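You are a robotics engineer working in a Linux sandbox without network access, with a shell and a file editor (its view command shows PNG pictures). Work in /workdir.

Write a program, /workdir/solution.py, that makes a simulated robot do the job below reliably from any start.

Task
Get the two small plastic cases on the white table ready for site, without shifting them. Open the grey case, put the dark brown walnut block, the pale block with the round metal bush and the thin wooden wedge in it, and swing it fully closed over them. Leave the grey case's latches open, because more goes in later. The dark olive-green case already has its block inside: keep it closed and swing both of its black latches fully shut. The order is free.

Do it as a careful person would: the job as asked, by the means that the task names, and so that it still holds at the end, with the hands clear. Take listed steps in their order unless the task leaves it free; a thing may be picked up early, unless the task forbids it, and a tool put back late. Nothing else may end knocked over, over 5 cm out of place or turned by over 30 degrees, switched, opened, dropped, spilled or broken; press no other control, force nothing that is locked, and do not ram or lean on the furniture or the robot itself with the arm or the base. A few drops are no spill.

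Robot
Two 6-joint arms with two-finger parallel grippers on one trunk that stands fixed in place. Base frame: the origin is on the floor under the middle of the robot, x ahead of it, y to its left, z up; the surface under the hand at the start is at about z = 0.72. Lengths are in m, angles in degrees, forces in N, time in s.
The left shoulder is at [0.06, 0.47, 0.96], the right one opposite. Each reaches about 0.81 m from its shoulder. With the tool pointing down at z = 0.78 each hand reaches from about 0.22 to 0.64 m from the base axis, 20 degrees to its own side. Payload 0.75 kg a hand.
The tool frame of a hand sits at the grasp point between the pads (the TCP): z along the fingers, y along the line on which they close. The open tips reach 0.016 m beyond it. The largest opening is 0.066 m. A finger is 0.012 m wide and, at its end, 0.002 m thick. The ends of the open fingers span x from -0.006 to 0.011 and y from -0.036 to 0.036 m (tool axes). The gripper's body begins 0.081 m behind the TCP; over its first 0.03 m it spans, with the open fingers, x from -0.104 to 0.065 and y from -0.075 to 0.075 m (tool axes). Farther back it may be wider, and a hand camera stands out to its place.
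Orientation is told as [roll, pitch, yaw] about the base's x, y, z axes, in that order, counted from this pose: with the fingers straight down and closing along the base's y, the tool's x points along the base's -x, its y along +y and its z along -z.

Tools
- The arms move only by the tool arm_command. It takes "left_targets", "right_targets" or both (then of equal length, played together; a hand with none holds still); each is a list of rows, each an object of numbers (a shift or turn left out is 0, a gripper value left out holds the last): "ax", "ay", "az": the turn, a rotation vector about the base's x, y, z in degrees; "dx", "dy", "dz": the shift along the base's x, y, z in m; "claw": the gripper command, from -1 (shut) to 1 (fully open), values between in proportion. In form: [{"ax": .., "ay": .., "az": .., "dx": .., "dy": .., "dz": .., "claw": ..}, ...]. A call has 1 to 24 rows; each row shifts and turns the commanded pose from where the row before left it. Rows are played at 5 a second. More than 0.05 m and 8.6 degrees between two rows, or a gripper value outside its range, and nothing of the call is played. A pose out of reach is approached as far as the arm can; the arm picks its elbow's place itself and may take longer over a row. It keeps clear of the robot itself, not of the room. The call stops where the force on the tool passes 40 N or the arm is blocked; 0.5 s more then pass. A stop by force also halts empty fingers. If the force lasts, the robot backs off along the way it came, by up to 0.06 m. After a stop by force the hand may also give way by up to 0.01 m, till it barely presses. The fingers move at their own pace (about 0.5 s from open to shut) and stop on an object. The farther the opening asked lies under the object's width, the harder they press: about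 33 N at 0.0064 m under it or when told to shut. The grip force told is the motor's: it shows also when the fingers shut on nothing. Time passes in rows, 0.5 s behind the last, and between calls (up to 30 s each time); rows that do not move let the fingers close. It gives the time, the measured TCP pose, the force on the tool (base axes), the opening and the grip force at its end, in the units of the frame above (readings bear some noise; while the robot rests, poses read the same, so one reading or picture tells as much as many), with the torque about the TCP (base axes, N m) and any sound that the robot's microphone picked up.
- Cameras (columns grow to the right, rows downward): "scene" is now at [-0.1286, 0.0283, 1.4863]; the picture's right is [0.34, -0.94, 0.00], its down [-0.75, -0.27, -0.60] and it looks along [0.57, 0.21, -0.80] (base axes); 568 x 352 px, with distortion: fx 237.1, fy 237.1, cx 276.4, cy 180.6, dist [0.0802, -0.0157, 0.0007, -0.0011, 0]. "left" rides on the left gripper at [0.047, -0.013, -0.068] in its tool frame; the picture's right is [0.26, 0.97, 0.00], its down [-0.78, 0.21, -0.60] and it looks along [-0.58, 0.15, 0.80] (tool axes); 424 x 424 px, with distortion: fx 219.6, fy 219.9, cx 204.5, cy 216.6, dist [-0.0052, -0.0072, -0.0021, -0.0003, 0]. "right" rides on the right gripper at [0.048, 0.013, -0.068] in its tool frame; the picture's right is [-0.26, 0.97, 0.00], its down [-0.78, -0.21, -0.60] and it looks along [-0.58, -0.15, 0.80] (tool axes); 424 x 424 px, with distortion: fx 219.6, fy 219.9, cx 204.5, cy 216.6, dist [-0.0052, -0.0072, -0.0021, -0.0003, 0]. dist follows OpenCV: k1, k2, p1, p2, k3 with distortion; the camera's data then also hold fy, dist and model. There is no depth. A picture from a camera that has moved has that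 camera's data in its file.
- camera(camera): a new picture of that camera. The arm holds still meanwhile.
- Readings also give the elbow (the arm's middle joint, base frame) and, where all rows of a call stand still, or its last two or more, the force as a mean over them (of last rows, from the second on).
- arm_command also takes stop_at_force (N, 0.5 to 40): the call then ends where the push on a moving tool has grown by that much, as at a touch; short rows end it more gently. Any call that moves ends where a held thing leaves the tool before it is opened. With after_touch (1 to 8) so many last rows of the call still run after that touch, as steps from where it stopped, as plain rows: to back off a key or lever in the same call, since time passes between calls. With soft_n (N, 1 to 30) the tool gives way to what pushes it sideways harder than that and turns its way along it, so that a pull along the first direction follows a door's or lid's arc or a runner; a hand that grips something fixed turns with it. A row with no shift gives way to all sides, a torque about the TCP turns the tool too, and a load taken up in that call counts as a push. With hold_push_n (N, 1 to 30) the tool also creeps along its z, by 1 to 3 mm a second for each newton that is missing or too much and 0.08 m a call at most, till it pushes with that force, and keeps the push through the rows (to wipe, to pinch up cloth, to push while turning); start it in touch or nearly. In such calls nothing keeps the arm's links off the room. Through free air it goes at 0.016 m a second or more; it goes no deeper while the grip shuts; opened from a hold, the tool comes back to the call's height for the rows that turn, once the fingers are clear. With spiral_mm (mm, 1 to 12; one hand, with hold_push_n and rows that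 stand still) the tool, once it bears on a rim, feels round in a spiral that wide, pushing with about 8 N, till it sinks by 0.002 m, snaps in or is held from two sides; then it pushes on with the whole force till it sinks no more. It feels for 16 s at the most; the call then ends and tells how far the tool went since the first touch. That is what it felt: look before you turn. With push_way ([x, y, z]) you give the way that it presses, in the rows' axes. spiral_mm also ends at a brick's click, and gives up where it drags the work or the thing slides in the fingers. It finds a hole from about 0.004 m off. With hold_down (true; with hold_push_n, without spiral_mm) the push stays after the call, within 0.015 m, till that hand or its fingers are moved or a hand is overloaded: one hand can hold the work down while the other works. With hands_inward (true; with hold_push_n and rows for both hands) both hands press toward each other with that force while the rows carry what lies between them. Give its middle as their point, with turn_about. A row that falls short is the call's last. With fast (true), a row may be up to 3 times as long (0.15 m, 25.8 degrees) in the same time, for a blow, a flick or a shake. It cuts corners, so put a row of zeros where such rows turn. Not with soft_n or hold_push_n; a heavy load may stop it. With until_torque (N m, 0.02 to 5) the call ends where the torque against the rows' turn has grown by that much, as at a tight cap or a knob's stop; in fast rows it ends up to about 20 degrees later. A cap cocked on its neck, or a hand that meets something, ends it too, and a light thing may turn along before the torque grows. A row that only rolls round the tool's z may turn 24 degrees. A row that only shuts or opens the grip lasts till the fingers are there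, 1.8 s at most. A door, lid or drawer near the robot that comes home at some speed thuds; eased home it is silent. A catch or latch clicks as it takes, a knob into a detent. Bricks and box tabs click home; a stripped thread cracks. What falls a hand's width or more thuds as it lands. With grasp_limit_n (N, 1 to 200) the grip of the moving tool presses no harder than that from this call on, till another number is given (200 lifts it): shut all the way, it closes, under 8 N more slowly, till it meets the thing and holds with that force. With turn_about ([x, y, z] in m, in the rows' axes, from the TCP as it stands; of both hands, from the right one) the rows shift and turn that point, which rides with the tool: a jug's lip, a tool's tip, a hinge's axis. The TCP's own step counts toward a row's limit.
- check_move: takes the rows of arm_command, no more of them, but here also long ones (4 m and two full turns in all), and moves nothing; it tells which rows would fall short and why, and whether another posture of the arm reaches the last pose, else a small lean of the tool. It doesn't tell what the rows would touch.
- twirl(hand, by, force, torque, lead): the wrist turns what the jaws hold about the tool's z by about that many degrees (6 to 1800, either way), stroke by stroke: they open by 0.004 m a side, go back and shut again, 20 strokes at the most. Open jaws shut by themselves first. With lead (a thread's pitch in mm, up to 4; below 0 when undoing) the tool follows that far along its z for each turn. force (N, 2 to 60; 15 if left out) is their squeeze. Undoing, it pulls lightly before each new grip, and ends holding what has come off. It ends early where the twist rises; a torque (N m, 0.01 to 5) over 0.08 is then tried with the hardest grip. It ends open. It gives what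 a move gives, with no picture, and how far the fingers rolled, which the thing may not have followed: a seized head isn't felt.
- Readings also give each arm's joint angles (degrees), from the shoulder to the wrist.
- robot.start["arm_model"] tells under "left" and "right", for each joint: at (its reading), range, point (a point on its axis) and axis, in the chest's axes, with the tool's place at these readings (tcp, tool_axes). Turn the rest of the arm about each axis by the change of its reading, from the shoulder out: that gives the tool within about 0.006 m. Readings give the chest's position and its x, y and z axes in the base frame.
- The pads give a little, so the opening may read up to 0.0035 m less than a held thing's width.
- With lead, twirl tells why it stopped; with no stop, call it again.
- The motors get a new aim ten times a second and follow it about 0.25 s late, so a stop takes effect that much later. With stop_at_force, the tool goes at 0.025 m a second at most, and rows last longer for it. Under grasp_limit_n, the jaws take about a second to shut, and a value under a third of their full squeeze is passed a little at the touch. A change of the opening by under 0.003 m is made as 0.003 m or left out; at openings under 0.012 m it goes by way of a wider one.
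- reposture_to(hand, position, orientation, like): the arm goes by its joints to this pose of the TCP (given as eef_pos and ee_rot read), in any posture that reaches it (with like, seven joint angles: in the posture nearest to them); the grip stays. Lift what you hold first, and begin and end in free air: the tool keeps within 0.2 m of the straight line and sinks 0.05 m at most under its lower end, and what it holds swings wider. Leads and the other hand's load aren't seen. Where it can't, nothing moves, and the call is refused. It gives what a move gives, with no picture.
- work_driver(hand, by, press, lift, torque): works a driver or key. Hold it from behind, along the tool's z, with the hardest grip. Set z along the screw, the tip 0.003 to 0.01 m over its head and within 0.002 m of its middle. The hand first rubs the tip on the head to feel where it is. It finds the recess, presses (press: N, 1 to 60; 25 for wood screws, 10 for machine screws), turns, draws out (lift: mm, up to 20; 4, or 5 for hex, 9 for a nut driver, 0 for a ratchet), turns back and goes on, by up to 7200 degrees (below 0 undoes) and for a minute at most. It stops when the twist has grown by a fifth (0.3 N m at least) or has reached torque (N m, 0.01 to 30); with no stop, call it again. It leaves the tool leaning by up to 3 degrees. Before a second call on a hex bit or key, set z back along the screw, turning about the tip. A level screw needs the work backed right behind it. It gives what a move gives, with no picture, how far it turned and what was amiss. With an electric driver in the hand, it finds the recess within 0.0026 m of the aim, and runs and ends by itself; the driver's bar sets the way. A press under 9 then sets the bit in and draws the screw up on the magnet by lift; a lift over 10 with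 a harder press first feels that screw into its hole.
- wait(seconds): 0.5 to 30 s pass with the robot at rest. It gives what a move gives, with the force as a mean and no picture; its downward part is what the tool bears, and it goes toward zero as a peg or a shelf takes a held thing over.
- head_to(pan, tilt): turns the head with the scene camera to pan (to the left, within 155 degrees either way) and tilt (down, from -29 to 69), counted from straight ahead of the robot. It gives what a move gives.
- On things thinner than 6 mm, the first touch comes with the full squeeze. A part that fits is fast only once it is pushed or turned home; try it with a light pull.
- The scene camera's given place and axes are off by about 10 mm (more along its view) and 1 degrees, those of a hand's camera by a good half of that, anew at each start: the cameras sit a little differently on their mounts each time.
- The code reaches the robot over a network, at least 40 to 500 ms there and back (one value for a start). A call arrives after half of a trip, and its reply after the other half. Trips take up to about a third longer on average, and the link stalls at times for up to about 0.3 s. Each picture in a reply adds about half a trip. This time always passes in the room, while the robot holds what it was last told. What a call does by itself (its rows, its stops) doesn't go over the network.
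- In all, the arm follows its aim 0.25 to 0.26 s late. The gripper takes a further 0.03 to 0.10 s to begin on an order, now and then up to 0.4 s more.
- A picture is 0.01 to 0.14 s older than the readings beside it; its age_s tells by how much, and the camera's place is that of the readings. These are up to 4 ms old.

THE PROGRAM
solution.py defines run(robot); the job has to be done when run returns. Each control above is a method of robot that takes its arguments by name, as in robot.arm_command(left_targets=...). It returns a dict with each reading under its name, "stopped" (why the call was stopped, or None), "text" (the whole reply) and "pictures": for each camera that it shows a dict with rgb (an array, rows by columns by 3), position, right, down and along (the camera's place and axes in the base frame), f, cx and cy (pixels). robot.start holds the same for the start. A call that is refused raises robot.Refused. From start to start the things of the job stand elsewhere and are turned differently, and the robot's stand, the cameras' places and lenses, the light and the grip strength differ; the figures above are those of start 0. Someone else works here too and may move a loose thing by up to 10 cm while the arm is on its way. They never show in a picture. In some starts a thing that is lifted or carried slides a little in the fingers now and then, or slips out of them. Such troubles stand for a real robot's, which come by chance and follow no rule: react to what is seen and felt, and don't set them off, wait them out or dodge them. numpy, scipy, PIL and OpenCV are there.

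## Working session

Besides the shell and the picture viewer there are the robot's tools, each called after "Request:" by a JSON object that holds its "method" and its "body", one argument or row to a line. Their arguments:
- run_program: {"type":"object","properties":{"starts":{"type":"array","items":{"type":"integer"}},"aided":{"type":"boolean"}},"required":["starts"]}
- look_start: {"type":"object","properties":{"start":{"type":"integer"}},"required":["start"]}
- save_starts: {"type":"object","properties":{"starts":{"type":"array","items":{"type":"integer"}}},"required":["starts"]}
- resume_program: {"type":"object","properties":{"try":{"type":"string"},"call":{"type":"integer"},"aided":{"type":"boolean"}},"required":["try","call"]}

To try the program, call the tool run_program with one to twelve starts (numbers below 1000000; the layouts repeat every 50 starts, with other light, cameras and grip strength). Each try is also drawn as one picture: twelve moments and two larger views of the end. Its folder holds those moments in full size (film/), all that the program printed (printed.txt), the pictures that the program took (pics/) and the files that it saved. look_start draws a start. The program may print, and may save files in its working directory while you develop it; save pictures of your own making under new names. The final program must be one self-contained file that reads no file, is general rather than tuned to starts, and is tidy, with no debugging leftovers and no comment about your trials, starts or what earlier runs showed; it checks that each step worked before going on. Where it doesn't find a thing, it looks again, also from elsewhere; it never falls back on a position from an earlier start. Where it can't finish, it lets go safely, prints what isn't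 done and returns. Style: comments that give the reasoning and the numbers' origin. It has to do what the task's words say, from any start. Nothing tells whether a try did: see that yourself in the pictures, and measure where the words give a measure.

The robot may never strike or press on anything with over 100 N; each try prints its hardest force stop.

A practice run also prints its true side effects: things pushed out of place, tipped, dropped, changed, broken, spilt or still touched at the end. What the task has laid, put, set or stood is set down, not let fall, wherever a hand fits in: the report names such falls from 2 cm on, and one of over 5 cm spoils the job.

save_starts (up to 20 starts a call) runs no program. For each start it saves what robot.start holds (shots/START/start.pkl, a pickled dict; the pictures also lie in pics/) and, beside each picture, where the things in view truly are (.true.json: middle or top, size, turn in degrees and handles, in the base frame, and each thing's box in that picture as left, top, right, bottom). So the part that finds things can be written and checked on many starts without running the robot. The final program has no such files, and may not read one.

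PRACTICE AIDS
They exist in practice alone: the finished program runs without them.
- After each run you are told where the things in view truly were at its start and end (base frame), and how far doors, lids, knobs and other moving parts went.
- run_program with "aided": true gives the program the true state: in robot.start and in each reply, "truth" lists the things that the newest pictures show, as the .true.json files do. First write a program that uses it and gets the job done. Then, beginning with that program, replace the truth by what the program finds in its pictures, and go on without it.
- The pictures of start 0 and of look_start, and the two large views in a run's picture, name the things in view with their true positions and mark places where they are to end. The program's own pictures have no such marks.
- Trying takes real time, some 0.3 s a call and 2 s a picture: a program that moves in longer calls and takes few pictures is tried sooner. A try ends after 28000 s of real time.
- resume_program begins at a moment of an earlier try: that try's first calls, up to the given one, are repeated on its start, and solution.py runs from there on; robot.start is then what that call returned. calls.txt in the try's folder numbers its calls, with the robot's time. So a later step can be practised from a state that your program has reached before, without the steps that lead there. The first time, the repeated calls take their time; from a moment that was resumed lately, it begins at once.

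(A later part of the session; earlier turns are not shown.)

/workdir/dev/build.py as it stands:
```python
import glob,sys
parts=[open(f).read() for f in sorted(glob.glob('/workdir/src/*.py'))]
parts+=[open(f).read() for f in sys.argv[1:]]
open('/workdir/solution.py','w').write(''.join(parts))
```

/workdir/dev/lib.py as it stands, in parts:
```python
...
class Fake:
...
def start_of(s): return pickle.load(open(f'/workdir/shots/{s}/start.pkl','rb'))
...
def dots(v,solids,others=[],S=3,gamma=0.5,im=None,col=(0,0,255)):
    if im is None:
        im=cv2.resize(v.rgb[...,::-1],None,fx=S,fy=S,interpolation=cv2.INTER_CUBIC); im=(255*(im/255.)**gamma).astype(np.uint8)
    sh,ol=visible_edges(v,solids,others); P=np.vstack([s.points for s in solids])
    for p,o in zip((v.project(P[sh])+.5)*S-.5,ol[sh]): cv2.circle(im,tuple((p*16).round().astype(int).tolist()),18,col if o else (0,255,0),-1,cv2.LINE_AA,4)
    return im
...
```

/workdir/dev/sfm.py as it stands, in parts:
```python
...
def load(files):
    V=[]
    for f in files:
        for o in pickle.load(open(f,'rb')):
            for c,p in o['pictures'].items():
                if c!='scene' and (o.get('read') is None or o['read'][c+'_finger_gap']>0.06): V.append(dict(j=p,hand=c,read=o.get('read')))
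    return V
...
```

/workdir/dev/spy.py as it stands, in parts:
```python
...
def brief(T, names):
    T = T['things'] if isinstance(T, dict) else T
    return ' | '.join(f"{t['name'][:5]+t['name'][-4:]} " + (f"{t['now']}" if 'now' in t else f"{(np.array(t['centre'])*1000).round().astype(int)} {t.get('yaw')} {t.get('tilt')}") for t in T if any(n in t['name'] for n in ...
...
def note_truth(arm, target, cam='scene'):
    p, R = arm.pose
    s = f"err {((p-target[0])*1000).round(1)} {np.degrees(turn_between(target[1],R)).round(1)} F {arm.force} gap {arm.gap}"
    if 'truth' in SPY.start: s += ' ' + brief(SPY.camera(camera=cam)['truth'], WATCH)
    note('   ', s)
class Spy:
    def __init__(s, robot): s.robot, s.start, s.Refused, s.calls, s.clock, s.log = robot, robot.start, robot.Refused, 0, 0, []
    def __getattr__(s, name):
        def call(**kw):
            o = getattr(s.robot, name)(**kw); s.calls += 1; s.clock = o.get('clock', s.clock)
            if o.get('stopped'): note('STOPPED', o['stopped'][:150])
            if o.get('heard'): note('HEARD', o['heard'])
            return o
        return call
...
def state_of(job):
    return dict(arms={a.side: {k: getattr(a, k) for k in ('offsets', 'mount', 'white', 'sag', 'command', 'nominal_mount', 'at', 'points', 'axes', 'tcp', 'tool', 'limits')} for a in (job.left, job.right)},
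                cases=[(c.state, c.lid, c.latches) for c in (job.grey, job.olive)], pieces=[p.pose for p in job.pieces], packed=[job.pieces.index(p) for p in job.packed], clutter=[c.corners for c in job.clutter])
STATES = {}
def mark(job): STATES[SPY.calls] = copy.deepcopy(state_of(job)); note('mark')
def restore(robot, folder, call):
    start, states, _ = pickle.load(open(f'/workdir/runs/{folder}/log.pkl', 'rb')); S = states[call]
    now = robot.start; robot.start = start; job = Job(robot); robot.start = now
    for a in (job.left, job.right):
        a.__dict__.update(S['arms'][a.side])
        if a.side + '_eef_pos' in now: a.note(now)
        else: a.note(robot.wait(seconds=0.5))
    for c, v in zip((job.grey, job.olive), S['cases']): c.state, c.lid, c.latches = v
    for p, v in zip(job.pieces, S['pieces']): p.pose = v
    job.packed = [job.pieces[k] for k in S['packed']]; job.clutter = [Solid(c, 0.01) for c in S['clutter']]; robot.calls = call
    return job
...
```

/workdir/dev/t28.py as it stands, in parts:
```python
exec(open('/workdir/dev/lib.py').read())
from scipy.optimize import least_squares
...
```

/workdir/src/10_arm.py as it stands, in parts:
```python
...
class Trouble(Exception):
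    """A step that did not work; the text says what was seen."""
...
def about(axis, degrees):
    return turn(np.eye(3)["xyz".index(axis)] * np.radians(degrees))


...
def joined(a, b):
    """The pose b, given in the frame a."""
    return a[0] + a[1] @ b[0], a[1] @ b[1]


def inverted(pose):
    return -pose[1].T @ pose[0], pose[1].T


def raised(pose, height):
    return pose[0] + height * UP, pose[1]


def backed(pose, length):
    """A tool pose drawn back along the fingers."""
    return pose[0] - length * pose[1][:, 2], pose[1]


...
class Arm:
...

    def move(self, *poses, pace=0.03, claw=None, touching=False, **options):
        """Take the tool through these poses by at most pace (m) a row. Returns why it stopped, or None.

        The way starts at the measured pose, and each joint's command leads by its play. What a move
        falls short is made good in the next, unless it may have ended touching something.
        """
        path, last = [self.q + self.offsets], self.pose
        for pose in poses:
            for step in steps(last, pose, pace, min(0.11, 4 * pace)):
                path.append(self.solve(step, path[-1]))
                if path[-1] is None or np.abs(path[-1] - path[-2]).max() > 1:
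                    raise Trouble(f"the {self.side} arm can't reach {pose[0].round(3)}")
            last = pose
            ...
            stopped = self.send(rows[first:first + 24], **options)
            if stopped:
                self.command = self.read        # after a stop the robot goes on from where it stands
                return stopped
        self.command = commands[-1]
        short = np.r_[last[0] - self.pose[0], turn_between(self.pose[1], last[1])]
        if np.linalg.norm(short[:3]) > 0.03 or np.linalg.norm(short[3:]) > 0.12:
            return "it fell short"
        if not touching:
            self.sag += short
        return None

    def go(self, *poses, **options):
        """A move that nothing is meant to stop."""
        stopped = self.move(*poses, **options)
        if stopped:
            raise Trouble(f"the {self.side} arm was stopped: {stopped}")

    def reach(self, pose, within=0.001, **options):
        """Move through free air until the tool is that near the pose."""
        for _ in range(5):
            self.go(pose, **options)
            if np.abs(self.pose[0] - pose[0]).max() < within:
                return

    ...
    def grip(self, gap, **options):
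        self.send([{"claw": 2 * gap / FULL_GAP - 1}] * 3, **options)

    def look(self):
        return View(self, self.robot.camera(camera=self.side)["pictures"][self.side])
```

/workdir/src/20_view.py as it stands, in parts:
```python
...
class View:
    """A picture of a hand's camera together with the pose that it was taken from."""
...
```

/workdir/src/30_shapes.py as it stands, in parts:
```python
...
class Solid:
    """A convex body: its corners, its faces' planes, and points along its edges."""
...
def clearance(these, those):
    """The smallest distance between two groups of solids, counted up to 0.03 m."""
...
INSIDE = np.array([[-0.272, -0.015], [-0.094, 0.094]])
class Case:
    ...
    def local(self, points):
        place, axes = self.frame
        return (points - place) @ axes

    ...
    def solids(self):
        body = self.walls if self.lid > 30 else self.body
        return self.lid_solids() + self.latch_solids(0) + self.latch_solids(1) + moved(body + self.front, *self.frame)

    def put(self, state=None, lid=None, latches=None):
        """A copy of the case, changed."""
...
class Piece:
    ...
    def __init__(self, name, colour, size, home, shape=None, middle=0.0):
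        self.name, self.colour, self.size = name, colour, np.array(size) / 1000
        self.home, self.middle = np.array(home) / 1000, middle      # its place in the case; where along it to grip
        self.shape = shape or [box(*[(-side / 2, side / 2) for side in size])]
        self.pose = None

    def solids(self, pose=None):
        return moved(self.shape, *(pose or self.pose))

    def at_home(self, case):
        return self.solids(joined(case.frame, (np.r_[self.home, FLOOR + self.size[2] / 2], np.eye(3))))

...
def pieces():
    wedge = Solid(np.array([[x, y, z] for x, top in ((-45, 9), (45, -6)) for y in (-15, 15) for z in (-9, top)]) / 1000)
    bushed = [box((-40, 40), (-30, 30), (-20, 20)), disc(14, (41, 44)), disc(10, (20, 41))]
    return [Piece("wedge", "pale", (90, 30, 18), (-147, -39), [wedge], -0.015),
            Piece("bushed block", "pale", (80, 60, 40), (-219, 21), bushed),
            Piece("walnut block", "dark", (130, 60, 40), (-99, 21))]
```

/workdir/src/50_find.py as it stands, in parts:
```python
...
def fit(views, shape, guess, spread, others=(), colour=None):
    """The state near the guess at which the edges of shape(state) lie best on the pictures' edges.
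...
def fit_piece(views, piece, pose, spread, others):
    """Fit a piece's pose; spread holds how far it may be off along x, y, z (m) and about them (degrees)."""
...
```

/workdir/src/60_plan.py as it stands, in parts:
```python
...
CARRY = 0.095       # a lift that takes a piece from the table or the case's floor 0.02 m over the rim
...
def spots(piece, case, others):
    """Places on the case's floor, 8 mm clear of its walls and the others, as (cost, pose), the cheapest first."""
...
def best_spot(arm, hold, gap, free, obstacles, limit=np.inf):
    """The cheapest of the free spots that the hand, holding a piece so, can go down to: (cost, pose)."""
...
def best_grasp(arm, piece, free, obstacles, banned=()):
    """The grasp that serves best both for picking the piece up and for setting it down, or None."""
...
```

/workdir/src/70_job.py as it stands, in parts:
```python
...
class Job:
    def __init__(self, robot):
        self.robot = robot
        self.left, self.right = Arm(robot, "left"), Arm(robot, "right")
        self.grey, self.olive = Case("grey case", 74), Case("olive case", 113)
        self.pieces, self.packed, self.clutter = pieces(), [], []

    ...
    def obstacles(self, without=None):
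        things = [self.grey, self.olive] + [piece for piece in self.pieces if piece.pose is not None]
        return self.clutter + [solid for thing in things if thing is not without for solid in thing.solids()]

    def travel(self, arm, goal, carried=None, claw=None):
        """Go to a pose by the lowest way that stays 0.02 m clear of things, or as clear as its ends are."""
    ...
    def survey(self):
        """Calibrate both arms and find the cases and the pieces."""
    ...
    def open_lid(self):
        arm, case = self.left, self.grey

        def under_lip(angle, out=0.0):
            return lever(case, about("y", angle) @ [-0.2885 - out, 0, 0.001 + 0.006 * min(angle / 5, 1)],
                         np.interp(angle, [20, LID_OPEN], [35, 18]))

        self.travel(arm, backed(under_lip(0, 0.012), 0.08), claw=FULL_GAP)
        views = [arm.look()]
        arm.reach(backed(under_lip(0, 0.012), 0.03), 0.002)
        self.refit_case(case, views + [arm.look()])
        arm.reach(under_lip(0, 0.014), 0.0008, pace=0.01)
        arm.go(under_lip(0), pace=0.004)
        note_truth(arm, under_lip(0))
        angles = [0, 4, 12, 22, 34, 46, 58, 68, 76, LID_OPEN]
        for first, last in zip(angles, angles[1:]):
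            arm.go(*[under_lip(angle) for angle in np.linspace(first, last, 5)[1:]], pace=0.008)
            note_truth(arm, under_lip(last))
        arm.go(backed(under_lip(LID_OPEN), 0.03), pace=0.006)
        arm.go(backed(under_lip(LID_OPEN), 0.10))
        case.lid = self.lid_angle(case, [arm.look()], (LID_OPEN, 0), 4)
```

```bash
cd /workdir; cut -c1-150 runs/018_start0/notes.txt runs/018_start7/notes.txt; ls runs/018_start7/pics | tr '\n' ' '
```

```text
[40 c35] calibration 0.95 [0.0008 0.0007]
[40 c35] grey case [0.6863 0.2541 0.7948 0.2538] 0.62
[40 c35] olive case [ 0.6958 -0.0427  0.833  -0.3154] 0.57
[40 c35] walnut block [414.1 458.1 741.8] yaw 151.8 tilt 0.0 0.77
[40 c35] bushed block [313.  267.4 741.2] yaw 84.4 tilt 0.0 0.49
[40 c35] wedge [306.8 120.2 729.6] yaw 101.6 tilt 0.0 0.59
[40 c35] mark
[66 c41] refit grey case [ 3.7 -0.7 -0.3 -0.1] 0.58
[74 c48]     err [ 0.7 -0.2  1.1] [-0.1 -0.2 -0.3] F [-7.9  6.6  6.7] gap 0.066 pull  lid -0.0 | pull case [519 255 757] -90.0 0
[76 c50]     err [ 0.   0.1 -3.2] [0.3 0.3 0.4] F [ -2.   -0.1 -11.4] gap 0.066 pull  lid 3.7 | pull case [519 255 758] -90.0 0
[78 c52]     err [-0.3 -0.8 -0. ] [-0.2  0.1 -0.3] F [ -2.   -0.7 -11.1] gap 0.066 pull  lid 12.2 | pull case [520 255 758] -89.0 0
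[81 c54]     err [ 0.4 -1.1 -0.9] [ 0.1 -0.2  0.1] F [ 0.1 -0.5 -9.9] gap 0.066 pull  lid 22.0 | pull case [520 255 758] -89.0 0
[83 c56]     err [ 1.5 -1.2 -0.5] [-0.4  0.2 -0.1] F [-0.5 -1.6 -8.6] gap 0.066 pull  lid 33.8 | pull case [520 255 758] -89.0 0
[86 c58]     err [-0.1  0.8 -1. ] [0.1 0.3 0.1] F [-11.2   6.4  -0.5] gap 0.066 pull  lid 45.6 | pull case [520 255 758] -89.0 0
[89 c60]     err [ 1.3 -1.4 -2. ] [ 0.3 -0.1  0.3] F [-11.3   6.4  -1.1] gap 0.066 pull  lid 57.9 | pull case [520 254 757] -89.0 0
[91 c62]     err [ 0.5 -0.3 -0.8] [ 0.   0.4 -0.4] F [-13.1   7.1  -2.3] gap 0.066 pull  lid 68.1 | pull case [519 255 757] -89.0 0
[94 c64]     err [ 0.2  0.1 -2. ] [-0.1  0.   0.1] F [-13.3   6.3  -1.8] gap 0.066 pull  lid 76.0 | pull case [520 255 757] -89.0 0
[96 c66]     err [ 0.8  0.6 -1.7] [ 0.1 -0.1  0.3] F [-15.6   7.1  -0.7] gap 0.066 pull  lid 82.2 | pull case [519 255 757] -89.0 0
[99 c69] lid [(np.float64(82.4), 0.49), (np.float64(0.0), 0.0)]
[99 c69] mark
[41 c35] calibration 0.92 [0.0008 0.0007]
[41 c35] grey case [0.7379 0.1631 0.7921 1.0692] 0.55
[41 c35] olive case [ 0.751  -0.1336  0.831   0.6943] 0.52
[41 c35] walnut block [489.9 349.7 737.5] yaw 85.9 tilt 0.0 0.72
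[41 c35] bushed block [357.  269.  738.6] yaw 3.6 tilt 0.0 0.45
[41 c35] wedge [355.9  43.1 727.8] yaw 90.5 tilt 0.0 0.54
[41 c35] mark
[69 c39] refit grey case [-2.3 -2.2 -1.2 -0.3] 0.56
[77 c46]     err [ 1.4 -0.3  1.1] [ 0.2 -0.2 -0.1] F [-8.2 10.   4.6] gap 0.0661 pull  lid -0.0 | pull case [569 155 757] -90.0 0
[79 c48]     err [-0.6  0.1 -3.9] [0.3 0.2 0. ] F [-3.9 -0.4 -9.7] gap 0.0661 pull  lid 2.9 | pull case [569 155 758] -90.0 0
[82 c50]     err [ 0.3 -1.  -1.1] [-0.3  0.1  0.2] F [-1.8  0.7 -9.7] gap 0.0661 pull  lid 11.5 | pull case [569 155 758] -89.0 0
[84 c52]     err [ 0.6 -0.6  0.4] [0.  0.2 0.1] F [ -1.6   1.3 -10.2] gap 0.0661 pull  lid 21.6 | pull case [569 155 758] -89.0 0
[87 c54]     err [ 1.8 -1.5  0.1] [-0.1 -0.1 -0. ] F [-0.7 -0.7 -8.7] gap 0.0661 pull  lid 33.4 | pull case [569 155 758] -89.0 0
[90 c56]     err [ 0.  -1.1 -1. ] [ 0.  -0.  -0.1] F [-12.6  10.9  -1.4] gap 0.0661 pull  lid 44.9 | pull case [569 155 758] -89.0 0
[93 c58]     err [ 1.7 -2.  -1.3] [ 0.2  0.2 -0.1] F [-14.1  10.9  -2.8] gap 0.0661 pull  lid 57.1 | pull case [569 155 757] -89.0 0
[96 c60]     err [ 0.6  0.2 -3.2] [ 0.   0.3 -0.1] F [-16.5  10.5  -2.8] gap 0.0661 pull  lid 66.9 | pull case [569 155 758] -89.0 0
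[98 c62]     err [ 0.6  0.1 -2.3] [0.1 0.1 0.2] F [-20.   15.5  -5.6] gap 0.0661 pull  lid 75.0 | pull case [569 155 757] -89.0 0
[100 c64]     err [ 0.9  0.8 -2.3] [ 0.2 -0.  -0.2] F [-22.5  17.4  -6.7] gap 0.0661 pull  lid 81.2 | pull case [569 155 757] -89.0 0
[104 c67] lid [(np.float64(81.6), 0.51), (np.float64(0.0), 0.0)]
[104 c67] mark
000_left.json 000_left.png 000_right.json 000_right.png 000_scene.json 000_scene.png 003_left.json 003_left.png 006_left.json 006_left.png 008_left.json 008_left.png 010_left.json 010_left.png 013_left.json 013_left.png 015_left.json 015_left.png 017_left.json 017_left.png 020_left.json 020_left.png 022_left.json 022_left.png 024_right.json 024_right.png 027_right.json 027_right.png 029_right.json 029_right.png 032_right.json 032_right.png 034_right.json 034_right.png 036_right.json 036_right.png 039_right.json 039_right.png 041_right.json 041_right.png 044_left.json 044_left.png 046_left.json 046_left.png 054_scene.json 054_scene.png 056_scene.json 056_scene.png 058_scene.json 058_scene.png 060_scene.json 060_scene.png 062_scene.json 062_scene.png 064_scene.json 064_scene.png 066_scene.json 066_scene.png 068_scene.json 068_scene.png 070_scene.json 070_scene.png 072_scene.json 072_scene.png 075_left.json 075_left.png 
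```

```bash
cd /workdir; cat >> dev/lib.py <<'E'
def load_run(folder,call=None):
    start,states,raw=pickle.load(open(f'/workdir/runs/{folder}/log.pkl','rb'))
    if not states or call is not None and not isinstance(call,int): states=pickle.load(open(f'/workdir/runs/{call}/log.pkl','rb'))[1]; call=None
    S=states[call or max(states)]; job=Job(Fake(start_of(int(folder.split('start')[1])) if 'arm_model' not in start else start))
    for a in (job.left,job.right): a.__dict__.update(S['arms'][a.side])
    for c,v in zip((job.grey,job.olive),S['cases']): c.state,c.lid,c.latches=v
    for p,v in zip(job.pieces,S['pieces']): p.pose=v
    job.clutter=[Solid(c,0.01) for c in S['clutter']]; V={}
    for n,side,pic,q,gap in raw:
        a=getattr(job,side); a.q=q; a.gap=gap; V[n if n else side]=View(a,pic)
    return job,V
def note(*a): print(*a)
def sheet(ims,cols,f='/workdir/dev/m1.png'):
    h=max(i.shape[0] for i in ims); w=max(i.shape[1] for i in ims); ims=[np.pad(i,((0,h-i.shape[0]),(0,w-i.shape[1]),(0,0))) for i in ims]; ims+=[ims[0]*0]*(-len(ims)%cols)
    cv2.imwrite(f,np.vstack([np.hstack(ims[k:k+cols]) for k in range(0,len(ims),cols)]))
E
cat > dev/t29.py <<'E'
exec(open('/workdir/dev/lib.py').read())
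job,V=load_run('018_start0'); print(list(V),[c.corners.round(2)[::2,:2].tolist() for c in job.clutter]); K=list(V)[-3:]
sheet([dots(V[k],job.grey.put(lid=0 if k!=K[-1] else None).solids(),S=2) for k in K[1:]],2)
E
python3 dev/t29.py
```

```text
['left', 'right', 3, 5, 7, 9, 11, 13, 15, 17, 19, 21, 23, 25, 27, 29, 31, 33, 35, 38, 41, 69] [[[0.57, 0.85], [0.44, 0.85], [0.3, 0.74], [0.3, 0.61], [0.35, 0.58], [0.43, 0.58], [0.57, 0.68]]]
```

View /workdir/dev/m1.png

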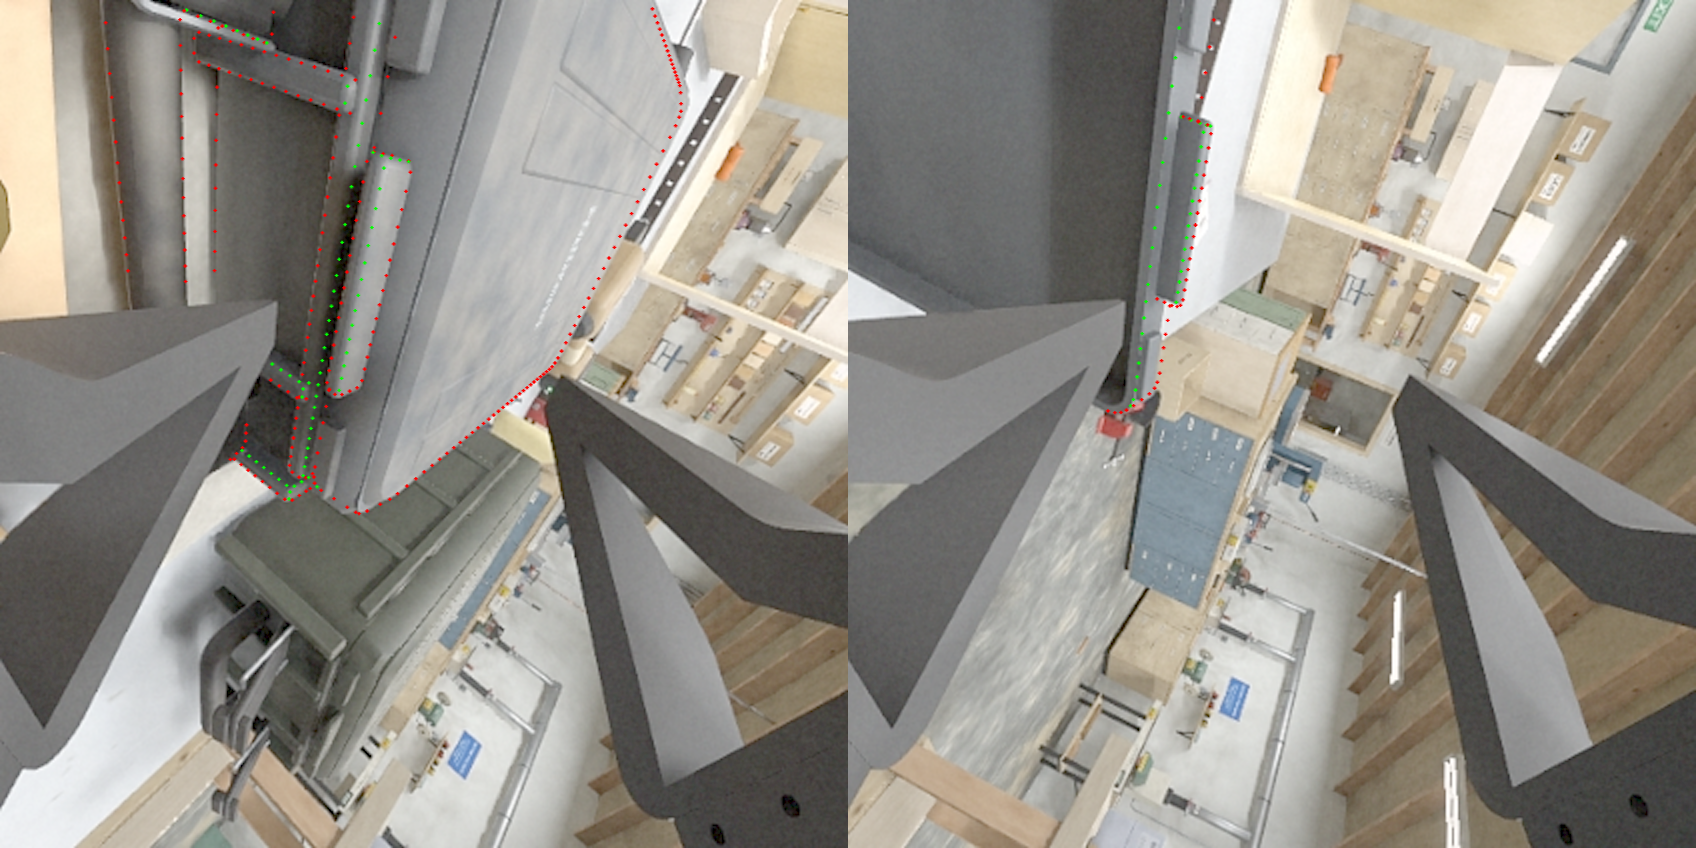

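```bash
cd /workdir; python3 - <<'E'
p='src/10_arm.py'; s=open(p).read()
s=s.replace("claw=None, touching=False, **options","claw=None, **options")
s=s.replace('''What a move
        falls short is made good in the next, unless it may have ended touching something.''','''What a move
        falls short is made good in the next.''')
s=s.replace('''        if not touching:
            self.sag += short
''','''        self.sag += short
''')
open(p,'w').write(s)
p='src/70_job.py'; s=open(p).read()
s=s.replace("self.pieces, self.packed, self.clutter = pieces(), [], []","self.pieces, self.clutter = pieces(), []")
s=s.replace("            note_truth(arm, under_lip(last))\n","").replace("        note_truth(arm, under_lip(0))\n","")
s+='''
    # ------------------------------------------------------------ the pieces

    def is_packed(self, piece):
        """Whether a piece was last seen between the grey case's walls and low enough for the lid."""
        if piece.pose is None:
            return False
        corners = self.grey.local(np.vstack([solid.corners for solid in piece.solids()]))
        within = (corners[:, :2] > INSIDE[:, 0] - 0.006) & (corners[:, :2] < INSIDE[:, 1] + 0.006)
        return within.all() and corners[:, 2].max() < 0.012

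    def free_spots(self, piece):
        others = [other.solids() if self.is_packed(other) else other.at_home(self.grey)
                  for other in self.pieces if other is not piece]
        return spots(piece, self.grey, sum(others, []))

    def choose(self, loose):
        """The next piece and its grasp: in the order of the list, but one that a neighbour cramps may wait."""
        options = []
        for piece in loose:
            grasp = best_grasp(self.left, piece, self.free_spots(piece), self.obstacles(piece), piece.banned)
            if grasp:
                neighbours = [solid for other in loose if other is not piece for solid in other.solids()]
                if grasp.room > 0.006 and grasp.cost < 3 or clearance(piece.solids(), neighbours) >= 0.03:
                    return piece, grasp
                options.append((piece, grasp))
        if not options:
            raise Trouble("there is no room to grasp the " + loose[0].name)
        return options[0]

    def pick(self, piece, grasp):
        arm = self.left
        self.travel(arm, backed(joined(piece.pose, grasp.hold), 0.07), claw=grasp.gap)
        for length, spread in ((0.07, 0.005), (grasp.depth + 0.012, 0.002)):
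            arm.reach(backed(joined(piece.pose, grasp.hold), length), 0.002, pace=0.015)
            strength, pose = fit_piece([arm.look()], piece, piece.pose, [spread, spread, 0.002, 0, 0, 600 * spread], self.obstacles(piece))
            note("near", piece.name, pose, ((pose[0] - piece.pose[0]) * 1000).round(1), round(strength, 2), truth_of(piece))
            if strength < 0.3:
                raise Trouble(f"the {piece.name} isn't where it was")
            piece.pose = pose
        tool = joined(piece.pose, grasp.hold)
        arm.reach(backed(tool, grasp.depth + 0.005), 0.0008, pace=0.006)
        for length in (grasp.depth - 0.007, 0):
            arm.go(backed(tool, length), pace=0.006)
            note("down", ((arm.pose[0] - backed(tool, length)[0]) @ tool[1] * 1000).round(1), arm.force)
        arm.grip(0)
        note("gap", arm.gap, arm.reply["left_grasp_force"], ((arm.pose[0] - tool[0]) @ tool[1] * 1000).round(1))
        hold = joined(inverted(piece.pose), arm.pose)
        arm.go(raised(tool, CARRY), pace=0.015)
        return hold

    def refit_hold(self, piece, hold):
        """See how the piece sits in the fingers: it can slide along the pads and swing about their axis."""
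        arm = self.left
        view = arm.look()

        def held(state):
            return joined(joined((view.tcp, view.tool), (state[:3], about("y", state[3]))), inverted(hold))

        state, strength = fit([view], lambda state: piece.solids(held(state)), np.zeros(4), [0.004, 0.0007, 0.004, 4], (), piece.colour)
        piece.pose = held(state)
        note("in hand", (state * [1000, 1000, 1000, 1]).round(1), round(strength, 2), "gap", arm.gap, piece.pose, truth_of(piece))
        return joined(inverted(piece.pose), (view.tcp, view.tool))

    def pack(self, piece, grasp):
        arm = self.left
        note("pack", piece.name, "cost", round(grasp.cost, 1), "room", round(grasp.room * 1000), "hold", (grasp.hold[0] * 1000).round())
        hold = self.refit_hold(piece, self.pick(piece, grasp))
        mark(self)
        _, spot = best_spot(arm, hold, grasp.release, self.free_spots(piece), self.obstacles(piece))
        self.travel(arm, raised(joined(spot, hold), CARRY), piece)
        hold = self.refit_hold(piece, hold)
        tool = joined(spot, hold)
        arm.reach(raised(tool, CARRY), 0.002)
        for height, pace in ((0.04, 0.015), (0.012, 0.01), (-0.003, 0.004)):
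            arm.go(raised(tool, height), pace=pace)
            note("down", ((arm.pose[0] - raised(tool, height)[0]) * 1000).round(1), arm.force)
        arm.grip(grasp.release)
        arm.go(raised(tool, 0.04), pace=0.01)
        arm.go(raised(tool, CARRY))
        strength, piece.pose = fit_piece([arm.look()], piece, spot, [0.004, 0.004, 0.003, 0, 0, 3], self.obstacles(piece))
        note("set", piece.pose, ((piece.pose[0] - spot[0]) * 1000).round(1), round(strength, 2), truth_of(piece))

    def pack_all(self):
        for _ in range(3):
            loose = [piece for piece in self.pieces if not self.is_packed(piece)]
            if not loose:
                return
            self.pack(*self.choose(loose))
            mark(self)
'''
open(p,'w').write(s)
p='src/30_shapes.py'; s=open(p).read()
s=s.replace("        self.pose = None\n","        self.pose, self.banned = None, []                           # and tool places where a grasp has failed\n")
open(p,'w').write(s)
p='dev/spy.py'; s=open(p).read()
s=s.replace("packed=[job.pieces.index(p) for p in job.packed], ","").replace("job.packed = [job.pieces[k] for k in S['packed']]; ","")
s=s.replace("            if o.get('stopped')","            if 'truth' in o and name == 'camera': s.truth = o['truth']\n            if o.get('stopped')")
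s=s.replace("class Spy:","""def truth_of(piece): return 'TRUE ' + brief(getattr(SPY, 'truth', []), {'wedge': ['oak wedge'], 'bushed block': ['bush'], 'walnut block': ['rough walnut']}[piece.name])
class Spy:
    truth = []""")
open(p,'w').write(s)
E
cat > dev/e2.py <<'E'
def main(robot):
    job = Job(robot); job.survey(); mark(job)
    job.open_lid(); mark(job)
    job.pack_all()
E
python3 dev/build.py dev/spy.py dev/e2.py
```

```text
(no output)
```

Request:
{"method": "run_program", "body": {
  "starts": [0,7,10],
  "aided": true
}}

```text
start 0: the program ran to its end; ended at 226 s after 138 calls; force stops 0; side effects: jig case lid was changed; jig case latch left was changed; picture: runs/019_start0/film.png
truly, at the start (base frame, m): rough walnut block middle [0.409, 0.458, 0.74], turned -28.0 degrees; bushed block middle [0.309, 0.268, 0.741], turned 85.0 degrees; left latch middle [0.374, 0.03, 0.804], turned to 70.0 degrees (shut 0.0, open 70.0); right latch middle [0.374, -0.111, 0.804], turned to 70.0 degrees (shut 0.0, open 70.0); oak wedge middle [0.303, 0.121, 0.729], turned 101.0 degrees; left latch middle [0.364, 0.324, 0.765], turned to 70.0 degrees (shut 0.0, open 70.0); brass bush middle [0.308, 0.268, 0.765], slid to 0.0 (shut 0.0, open 0.016); pull jig case lid middle [0.537, 0.255, 0.815], turned to -0.0 degrees (shut 0.0, open 105.0); hinge jig case lid middle [0.548, -0.04, 0.854], turned to -0.0 degrees (shut 0.0, open 105.0); right latch middle [0.365, 0.183, 0.765], turned to 70.0 degrees (shut 0.0, open 70.0); pull jig case middle [0.519, 0.255, 0.757], turned -90.0 degrees; shop rag middle [0.468, 0.201, 0.721], its own corners [[0.613, 0.09, 0.721], [0.572, 0.345, 0.721], [0.332, 0.31, 0.721], [0.373, 0.054, 0.721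]], 100% lying open; hinge jig case middle [0.529, -0.04, 0.776], turned -90.0 degrees; nut driver middle [0.335, 0.629, 0.853], turned 90.0 degrees; battery pack middle [0.712, 0.31, 0.758], turned 90.0 degrees
truly, at the end (base frame, m): rough walnut block middle [0.593, 0.277, 0.746], turned 180.0 degrees; pull jig case inside top [0.541, 0.253, 0.726], turned -90.0 degrees; bushed block middle [0.466, 0.273, 0.747], turned -1.0 degrees; left latch middle [0.374, 0.03, 0.804], turned to 70.0 degrees (shut 0.0, open 70.0); right latch middle [0.374, -0.111, 0.804], turned to 70.0 degrees (shut 0.0, open 70.0); oak wedge middle [0.541, 0.22, 0.735], turned 0.0 degrees; pull jig case lid middle [0.684, 0.254, 0.94], turned to 81.7 degrees (shut 0.0, open 105.0); pull jig case middle [0.52, 0.253, 0.758], turned -90.0 degrees; battery pack middle [0.712, 0.31, 0.758], turned 90.0 degrees; brass bush middle [0.466, 0.273, 0.771], slid to 0.0 (shut 0.0, open 0.016); shop rag middle [0.468, 0.201, 0.721], its own corners [[0.613, 0.09, 0.721], [0.572, 0.345, 0.721], [0.332, 0.31, 0.721], [0.373, 0.054, 0.721]], 100% lying open; left latch middle [0.367, 0.324, 0.77], turned to 59.9 degrees (shut 0.0, open 70.0); right latch middle [0.365, 0.183, 0.766], turned to 70.0 degrees (shut 0.0, open 70.0); cordless driver middle [0.837, 0.325, 0.752], turned 90.0 degrees; clamp screw middle [0.849, 0.171, 0.733], turned to 0.0 degrees (shut 0.0, open 3600.0); sanding block middle [0.71, 0.56, 0.735], turned 95.0 degrees
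truly, parts that move: left latch turns from 0 (shut) to 70 (open) degrees: 70 at the start, 70 to 70 on the way, 70 at the end; right latch turns from 0 (shut) to 70 (open) degrees: 70 at the start, 70 to 70 on the way, 70 at the end; left latch turns from 0 (shut) to 70 (open) degrees: 70 at the start, 70 to 70 on the way, 70 at the end; brass bush slides from 0 (shut) to 16 (open) mm: 0 at the start, 0 to 0 on the way, 0 at the end; pull jig case lid turns from 0 (shut) to 105 (open) degrees: -0 at the start, -0 to 81.9 on the way, 81.7 at the end; hinge jig case lid turns from 0 (shut) to 105 (open) degrees: -0 at the start, -0 to -0 on the way, -0 at the end; right latch turns from 0 (shut) to 70 (open) degrees: 70 at the start, 70 to 70 on the way, 70 at the end; right latch turns from 0 (shut) to 70 (open) degrees: 70 at the start, 70 to 70 on the way, 70 at the end
cpu 23

start 7: the program ran to its end; ended at 221 s after 129 calls; force stops 0; side effects: jig case lid was changed; jig case latch left was changed; picture: runs/019_start7/film.png
truly, at the start (base frame, m): rough walnut block middle [0.486, 0.345, 0.74], turned -95.0 degrees; bushed block middle [0.353, 0.266, 0.74], turned 3.0 degrees; left latch middle [0.424, -0.07, 0.804], turned to 70.0 degrees (shut 0.0, open 70.0); right latch middle [0.424, -0.21, 0.804], turned to 70.0 degrees (shut 0.0, open 70.0); oak wedge middle [0.35, 0.04, 0.729], turned 90.0 degrees; left latch middle [0.413, 0.224, 0.765], turned to 70.0 degrees (shut 0.0, open 70.0); right latch middle [0.414, 0.083, 0.765], turned to 70.0 degrees (shut 0.0, open 70.0); brass bush middle [0.353, 0.266, 0.765], slid to 0.0 (shut 0.0, open 0.016); pull jig case lid middle [0.587, 0.155, 0.815], turned to -0.0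 degrees (shut 0.0, open 105.0); hinge jig case lid middle [0.598, -0.14, 0.854], turned to -0.0 degrees (shut 0.0, open 105.0); shop rag middle [0.518, 0.101, 0.721], its own corners [[0.664, -0.01, 0.721], [0.622, 0.245, 0.721], [0.382, 0.21, 0.721], [0.423, -0.045, 0.721]], 100% lying open; pull jig case middle [0.569, 0.155, 0.757], turned -90.0 degrees; hinge jig case middle [0.579, -0.14, 0.776], turned -90.0 degrees; nut driver middle [0.385, 0.529, 0.853], turned 90.0 degrees
truly, at the end (base frame, m): rough walnut block middle [0.633, 0.176, 0.746], turned 180.0 degrees; pull jig case inside top [0.59, 0.154, 0.726], turned -90.0 degrees; bushed block middle [0.513, 0.173, 0.747], turned 0.0 degrees; left latch middle [0.424, -0.07, 0.804], turned to 70.0 degrees (shut 0.0, open 70.0); right latch middle [0.424, -0.21, 0.804], turned to 70.0 degrees (shut 0.0, open 70.0); oak wedge middle [0.581, 0.118, 0.735], turned 0.0 degrees; pull jig case middle [0.57, 0.154, 0.757], turned -90.0 degrees; pull jig case lid middle [0.731, 0.155, 0.941], turned to 80.6 degrees (shut 0.0, open 105.0); brass bush middle [0.513, 0.173, 0.771], slid to 0.0 (shut 0.0, open 0.016); battery pack middle [0.762, 0.21, 0.758], turned 90.0 degrees; shop rag middle [0.518, 0.101, 0.721], its own corners [[0.664, -0.01, 0.721], [0.622, 0.245, 0.721], [0.382, 0.21, 0.721], [0.423, -0.045, 0.721]], 100% lying open; left latch middle [0.421, 0.224, 0.776], turned to 45.3 degrees (shut 0.0, open 70.0); right latch middle [0.415, 0.083, 0.766], turned to 70.0 degrees (shut 0.0, open 70.0); cordless driver middle [0.887, 0.225, 0.752], turned 90.0 degrees; clamp screw middle [0.899, 0.071, 0.733], turned to 0.0 degrees (shut 0.0, open 3600.0); hinge jig case lid middle [0.598, -0.14, 0.854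], turned to -0.0 degrees (shut 0.0, open 105.0)
truly, parts that move: left latch turns from 0 (shut) to 70 (open) degrees: 70 at the start, 70 to 70 on the way, 70 at the end; right latch turns from 0 (shut) to 70 (open) degrees: 70 at the start, 70 to 70 on the way, 70 at the end; left latch turns from 0 (shut) to 70 (open) degrees: 70 at the start, 70 to 70 on the way, 70 at the end; right latch turns from 0 (shut) to 70 (open) degrees: 70 at the start, 70 to 70 on the way, 70 at the end; brass bush slides from 0 (shut) to 16 (open) mm: 0 at the start, 0 to 0 on the way, 0 at the end; pull jig case lid turns from 0 (shut) to 105 (open) degrees: -0 at the start, -0 to 80.8 on the way, 80.6 at the end; hinge jig case lid turns from 0 (shut) to 105 (open) degrees: -0 at the start, -0 to -0 on the way, -0 at the end; right latch turns from 0 (shut) to 70 (open) degrees: 70 at the start, 70 to 70 on the way, 70 at the end
cpu 27

start 10: the program ran to its end; ended at 254 s after 125 calls; force stops 0; side effects: jig case lid was changed; picture: runs/019_start10/film.png
truly, at the start (base frame, m): rough walnut block middle [0.404, 0.403, 0.74], turned 0.0 degrees; bushed block middle [0.301, 0.29, 0.741], turned -69.0 degrees; left latch middle [0.374, 0.03, 0.804], turned to 70.0 degrees (shut 0.0, open 70.0); right latch middle [0.374, -0.111, 0.804], turned to 70.0 degrees (shut 0.0, open 70.0); oak wedge middle [0.305, 0.144, 0.729], turned 93.0 degrees; left latch middle [0.363, 0.324, 0.765], turned to 70.0 degrees (shut 0.0, open 70.0); brass bush middle [0.3, 0.29, 0.765], slid to 0.0 (shut 0.0, open 0.016); right latch middle [0.364, 0.183, 0.765], turned to 70.0 degrees (shut 0.0, open 70.0); pull jig case lid middle [0.537, 0.255, 0.815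], turned to -0.0 degrees (shut 0.0, open 105.0); shop rag middle [0.468, 0.201, 0.721], its own corners [[0.614, 0.09, 0.721], [0.572, 0.345, 0.721], [0.332, 0.31, 0.721], [0.373, 0.054, 0.721]], 100% lying open; pull jig case middle [0.519, 0.255, 0.757], turned -90.0 degrees; hinge jig case lid middle [0.548, -0.04, 0.854], turned to -0.0 degrees (shut 0.0, open 105.0); nut driver middle [0.335, 0.629, 0.853], turned 90.0 degrees; hinge jig case middle [0.529, -0.04, 0.776], turned -90.0 degrees; battery pack middle [0.712, 0.31, 0.758], turned 90.0 degrees
truly, at the end (base frame, m): rough walnut block middle [0.511, 0.28, 0.778], turned 2.0 degrees; pull jig case inside top [0.54, 0.249, 0.726], turned -90.0 degrees; bushed block middle [0.448, 0.268, 0.746], turned 180.0 degrees; left latch middle [0.374, 0.03, 0.804], turned to 70.0 degrees (shut 0.0, open 70.0); right latch middle [0.374, -0.111, 0.804], turned to 70.0 degrees (shut 0.0, open 70.0); oak wedge middle [0.538, 0.212, 0.735], turned 0.0 degrees; pull jig case middle [0.52, 0.249, 0.757], turned -90.0 degrees; brass bush middle [0.448, 0.268, 0.771], slid to 0.0 (shut 0.0, open 0.016); pull jig case lid middle [0.685, 0.248, 0.941], turned to 82.3 degrees (shut 0.0, open 105.0); shop rag middle [0.468, 0.201, 0.721], its own corners [[0.613, 0.09, 0.721], [0.572, 0.345, 0.721], [0.332, 0.31, 0.721], [0.373, 0.054, 0.721]], 100% lying open; left latch middle [0.365, 0.32, 0.765], turned to 70.0 degrees (shut 0.0, open 70.0); right latch middle [0.364, 0.179, 0.765], turned to 70.0 degrees (shut 0.0, open 70.0); hinge jig case lid middle [0.548, -0.04, 0.854], turned to -0.0 degrees (shut 0.0, open 105.0); cordless driver middle [0.837, 0.325, 0.752], turned 90.0 degrees; hinge jig case middle [0.529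, -0.04, 0.776], turned -90.0 degrees; clamp screw middle [0.849, 0.171, 0.733], turned to 0.0 degrees (shut 0.0, open 3600.0)
truly, parts that move: left latch turns from 0 (shut) to 70 (open) degrees: 70 at the start, 70 to 70 on the way, 70 at the end; right latch turns from 0 (shut) to 70 (open) degrees: 70 at the start, 70 to 70 on the way, 70 at the end; left latch turns from 0 (shut) to 70 (open) degrees: 70 at the start, 70 to 70 on the way, 70 at the end; brass bush slides from 0 (shut) to 16 (open) mm: 0 at the start, 0 to 0 on the way, 0 at the end; right latch turns from 0 (shut) to 70 (open) degrees: 70 at the start, 70 to 70 on the way, 70 at the end; pull jig case lid turns from 0 (shut) to 105 (open) degrees: -0 at the start, -0 to 82.4 on the way, 82.3 at the end; hinge jig case lid turns from 0 (shut) to 105 (open) degrees: -0 at the start, -0 to -0 on the way, -0 at the end; right latch turns from 0 (shut) to 70 (open) degrees: 70 at the start, 70 to 70 on the way, 70 at the end
cpu 25
```

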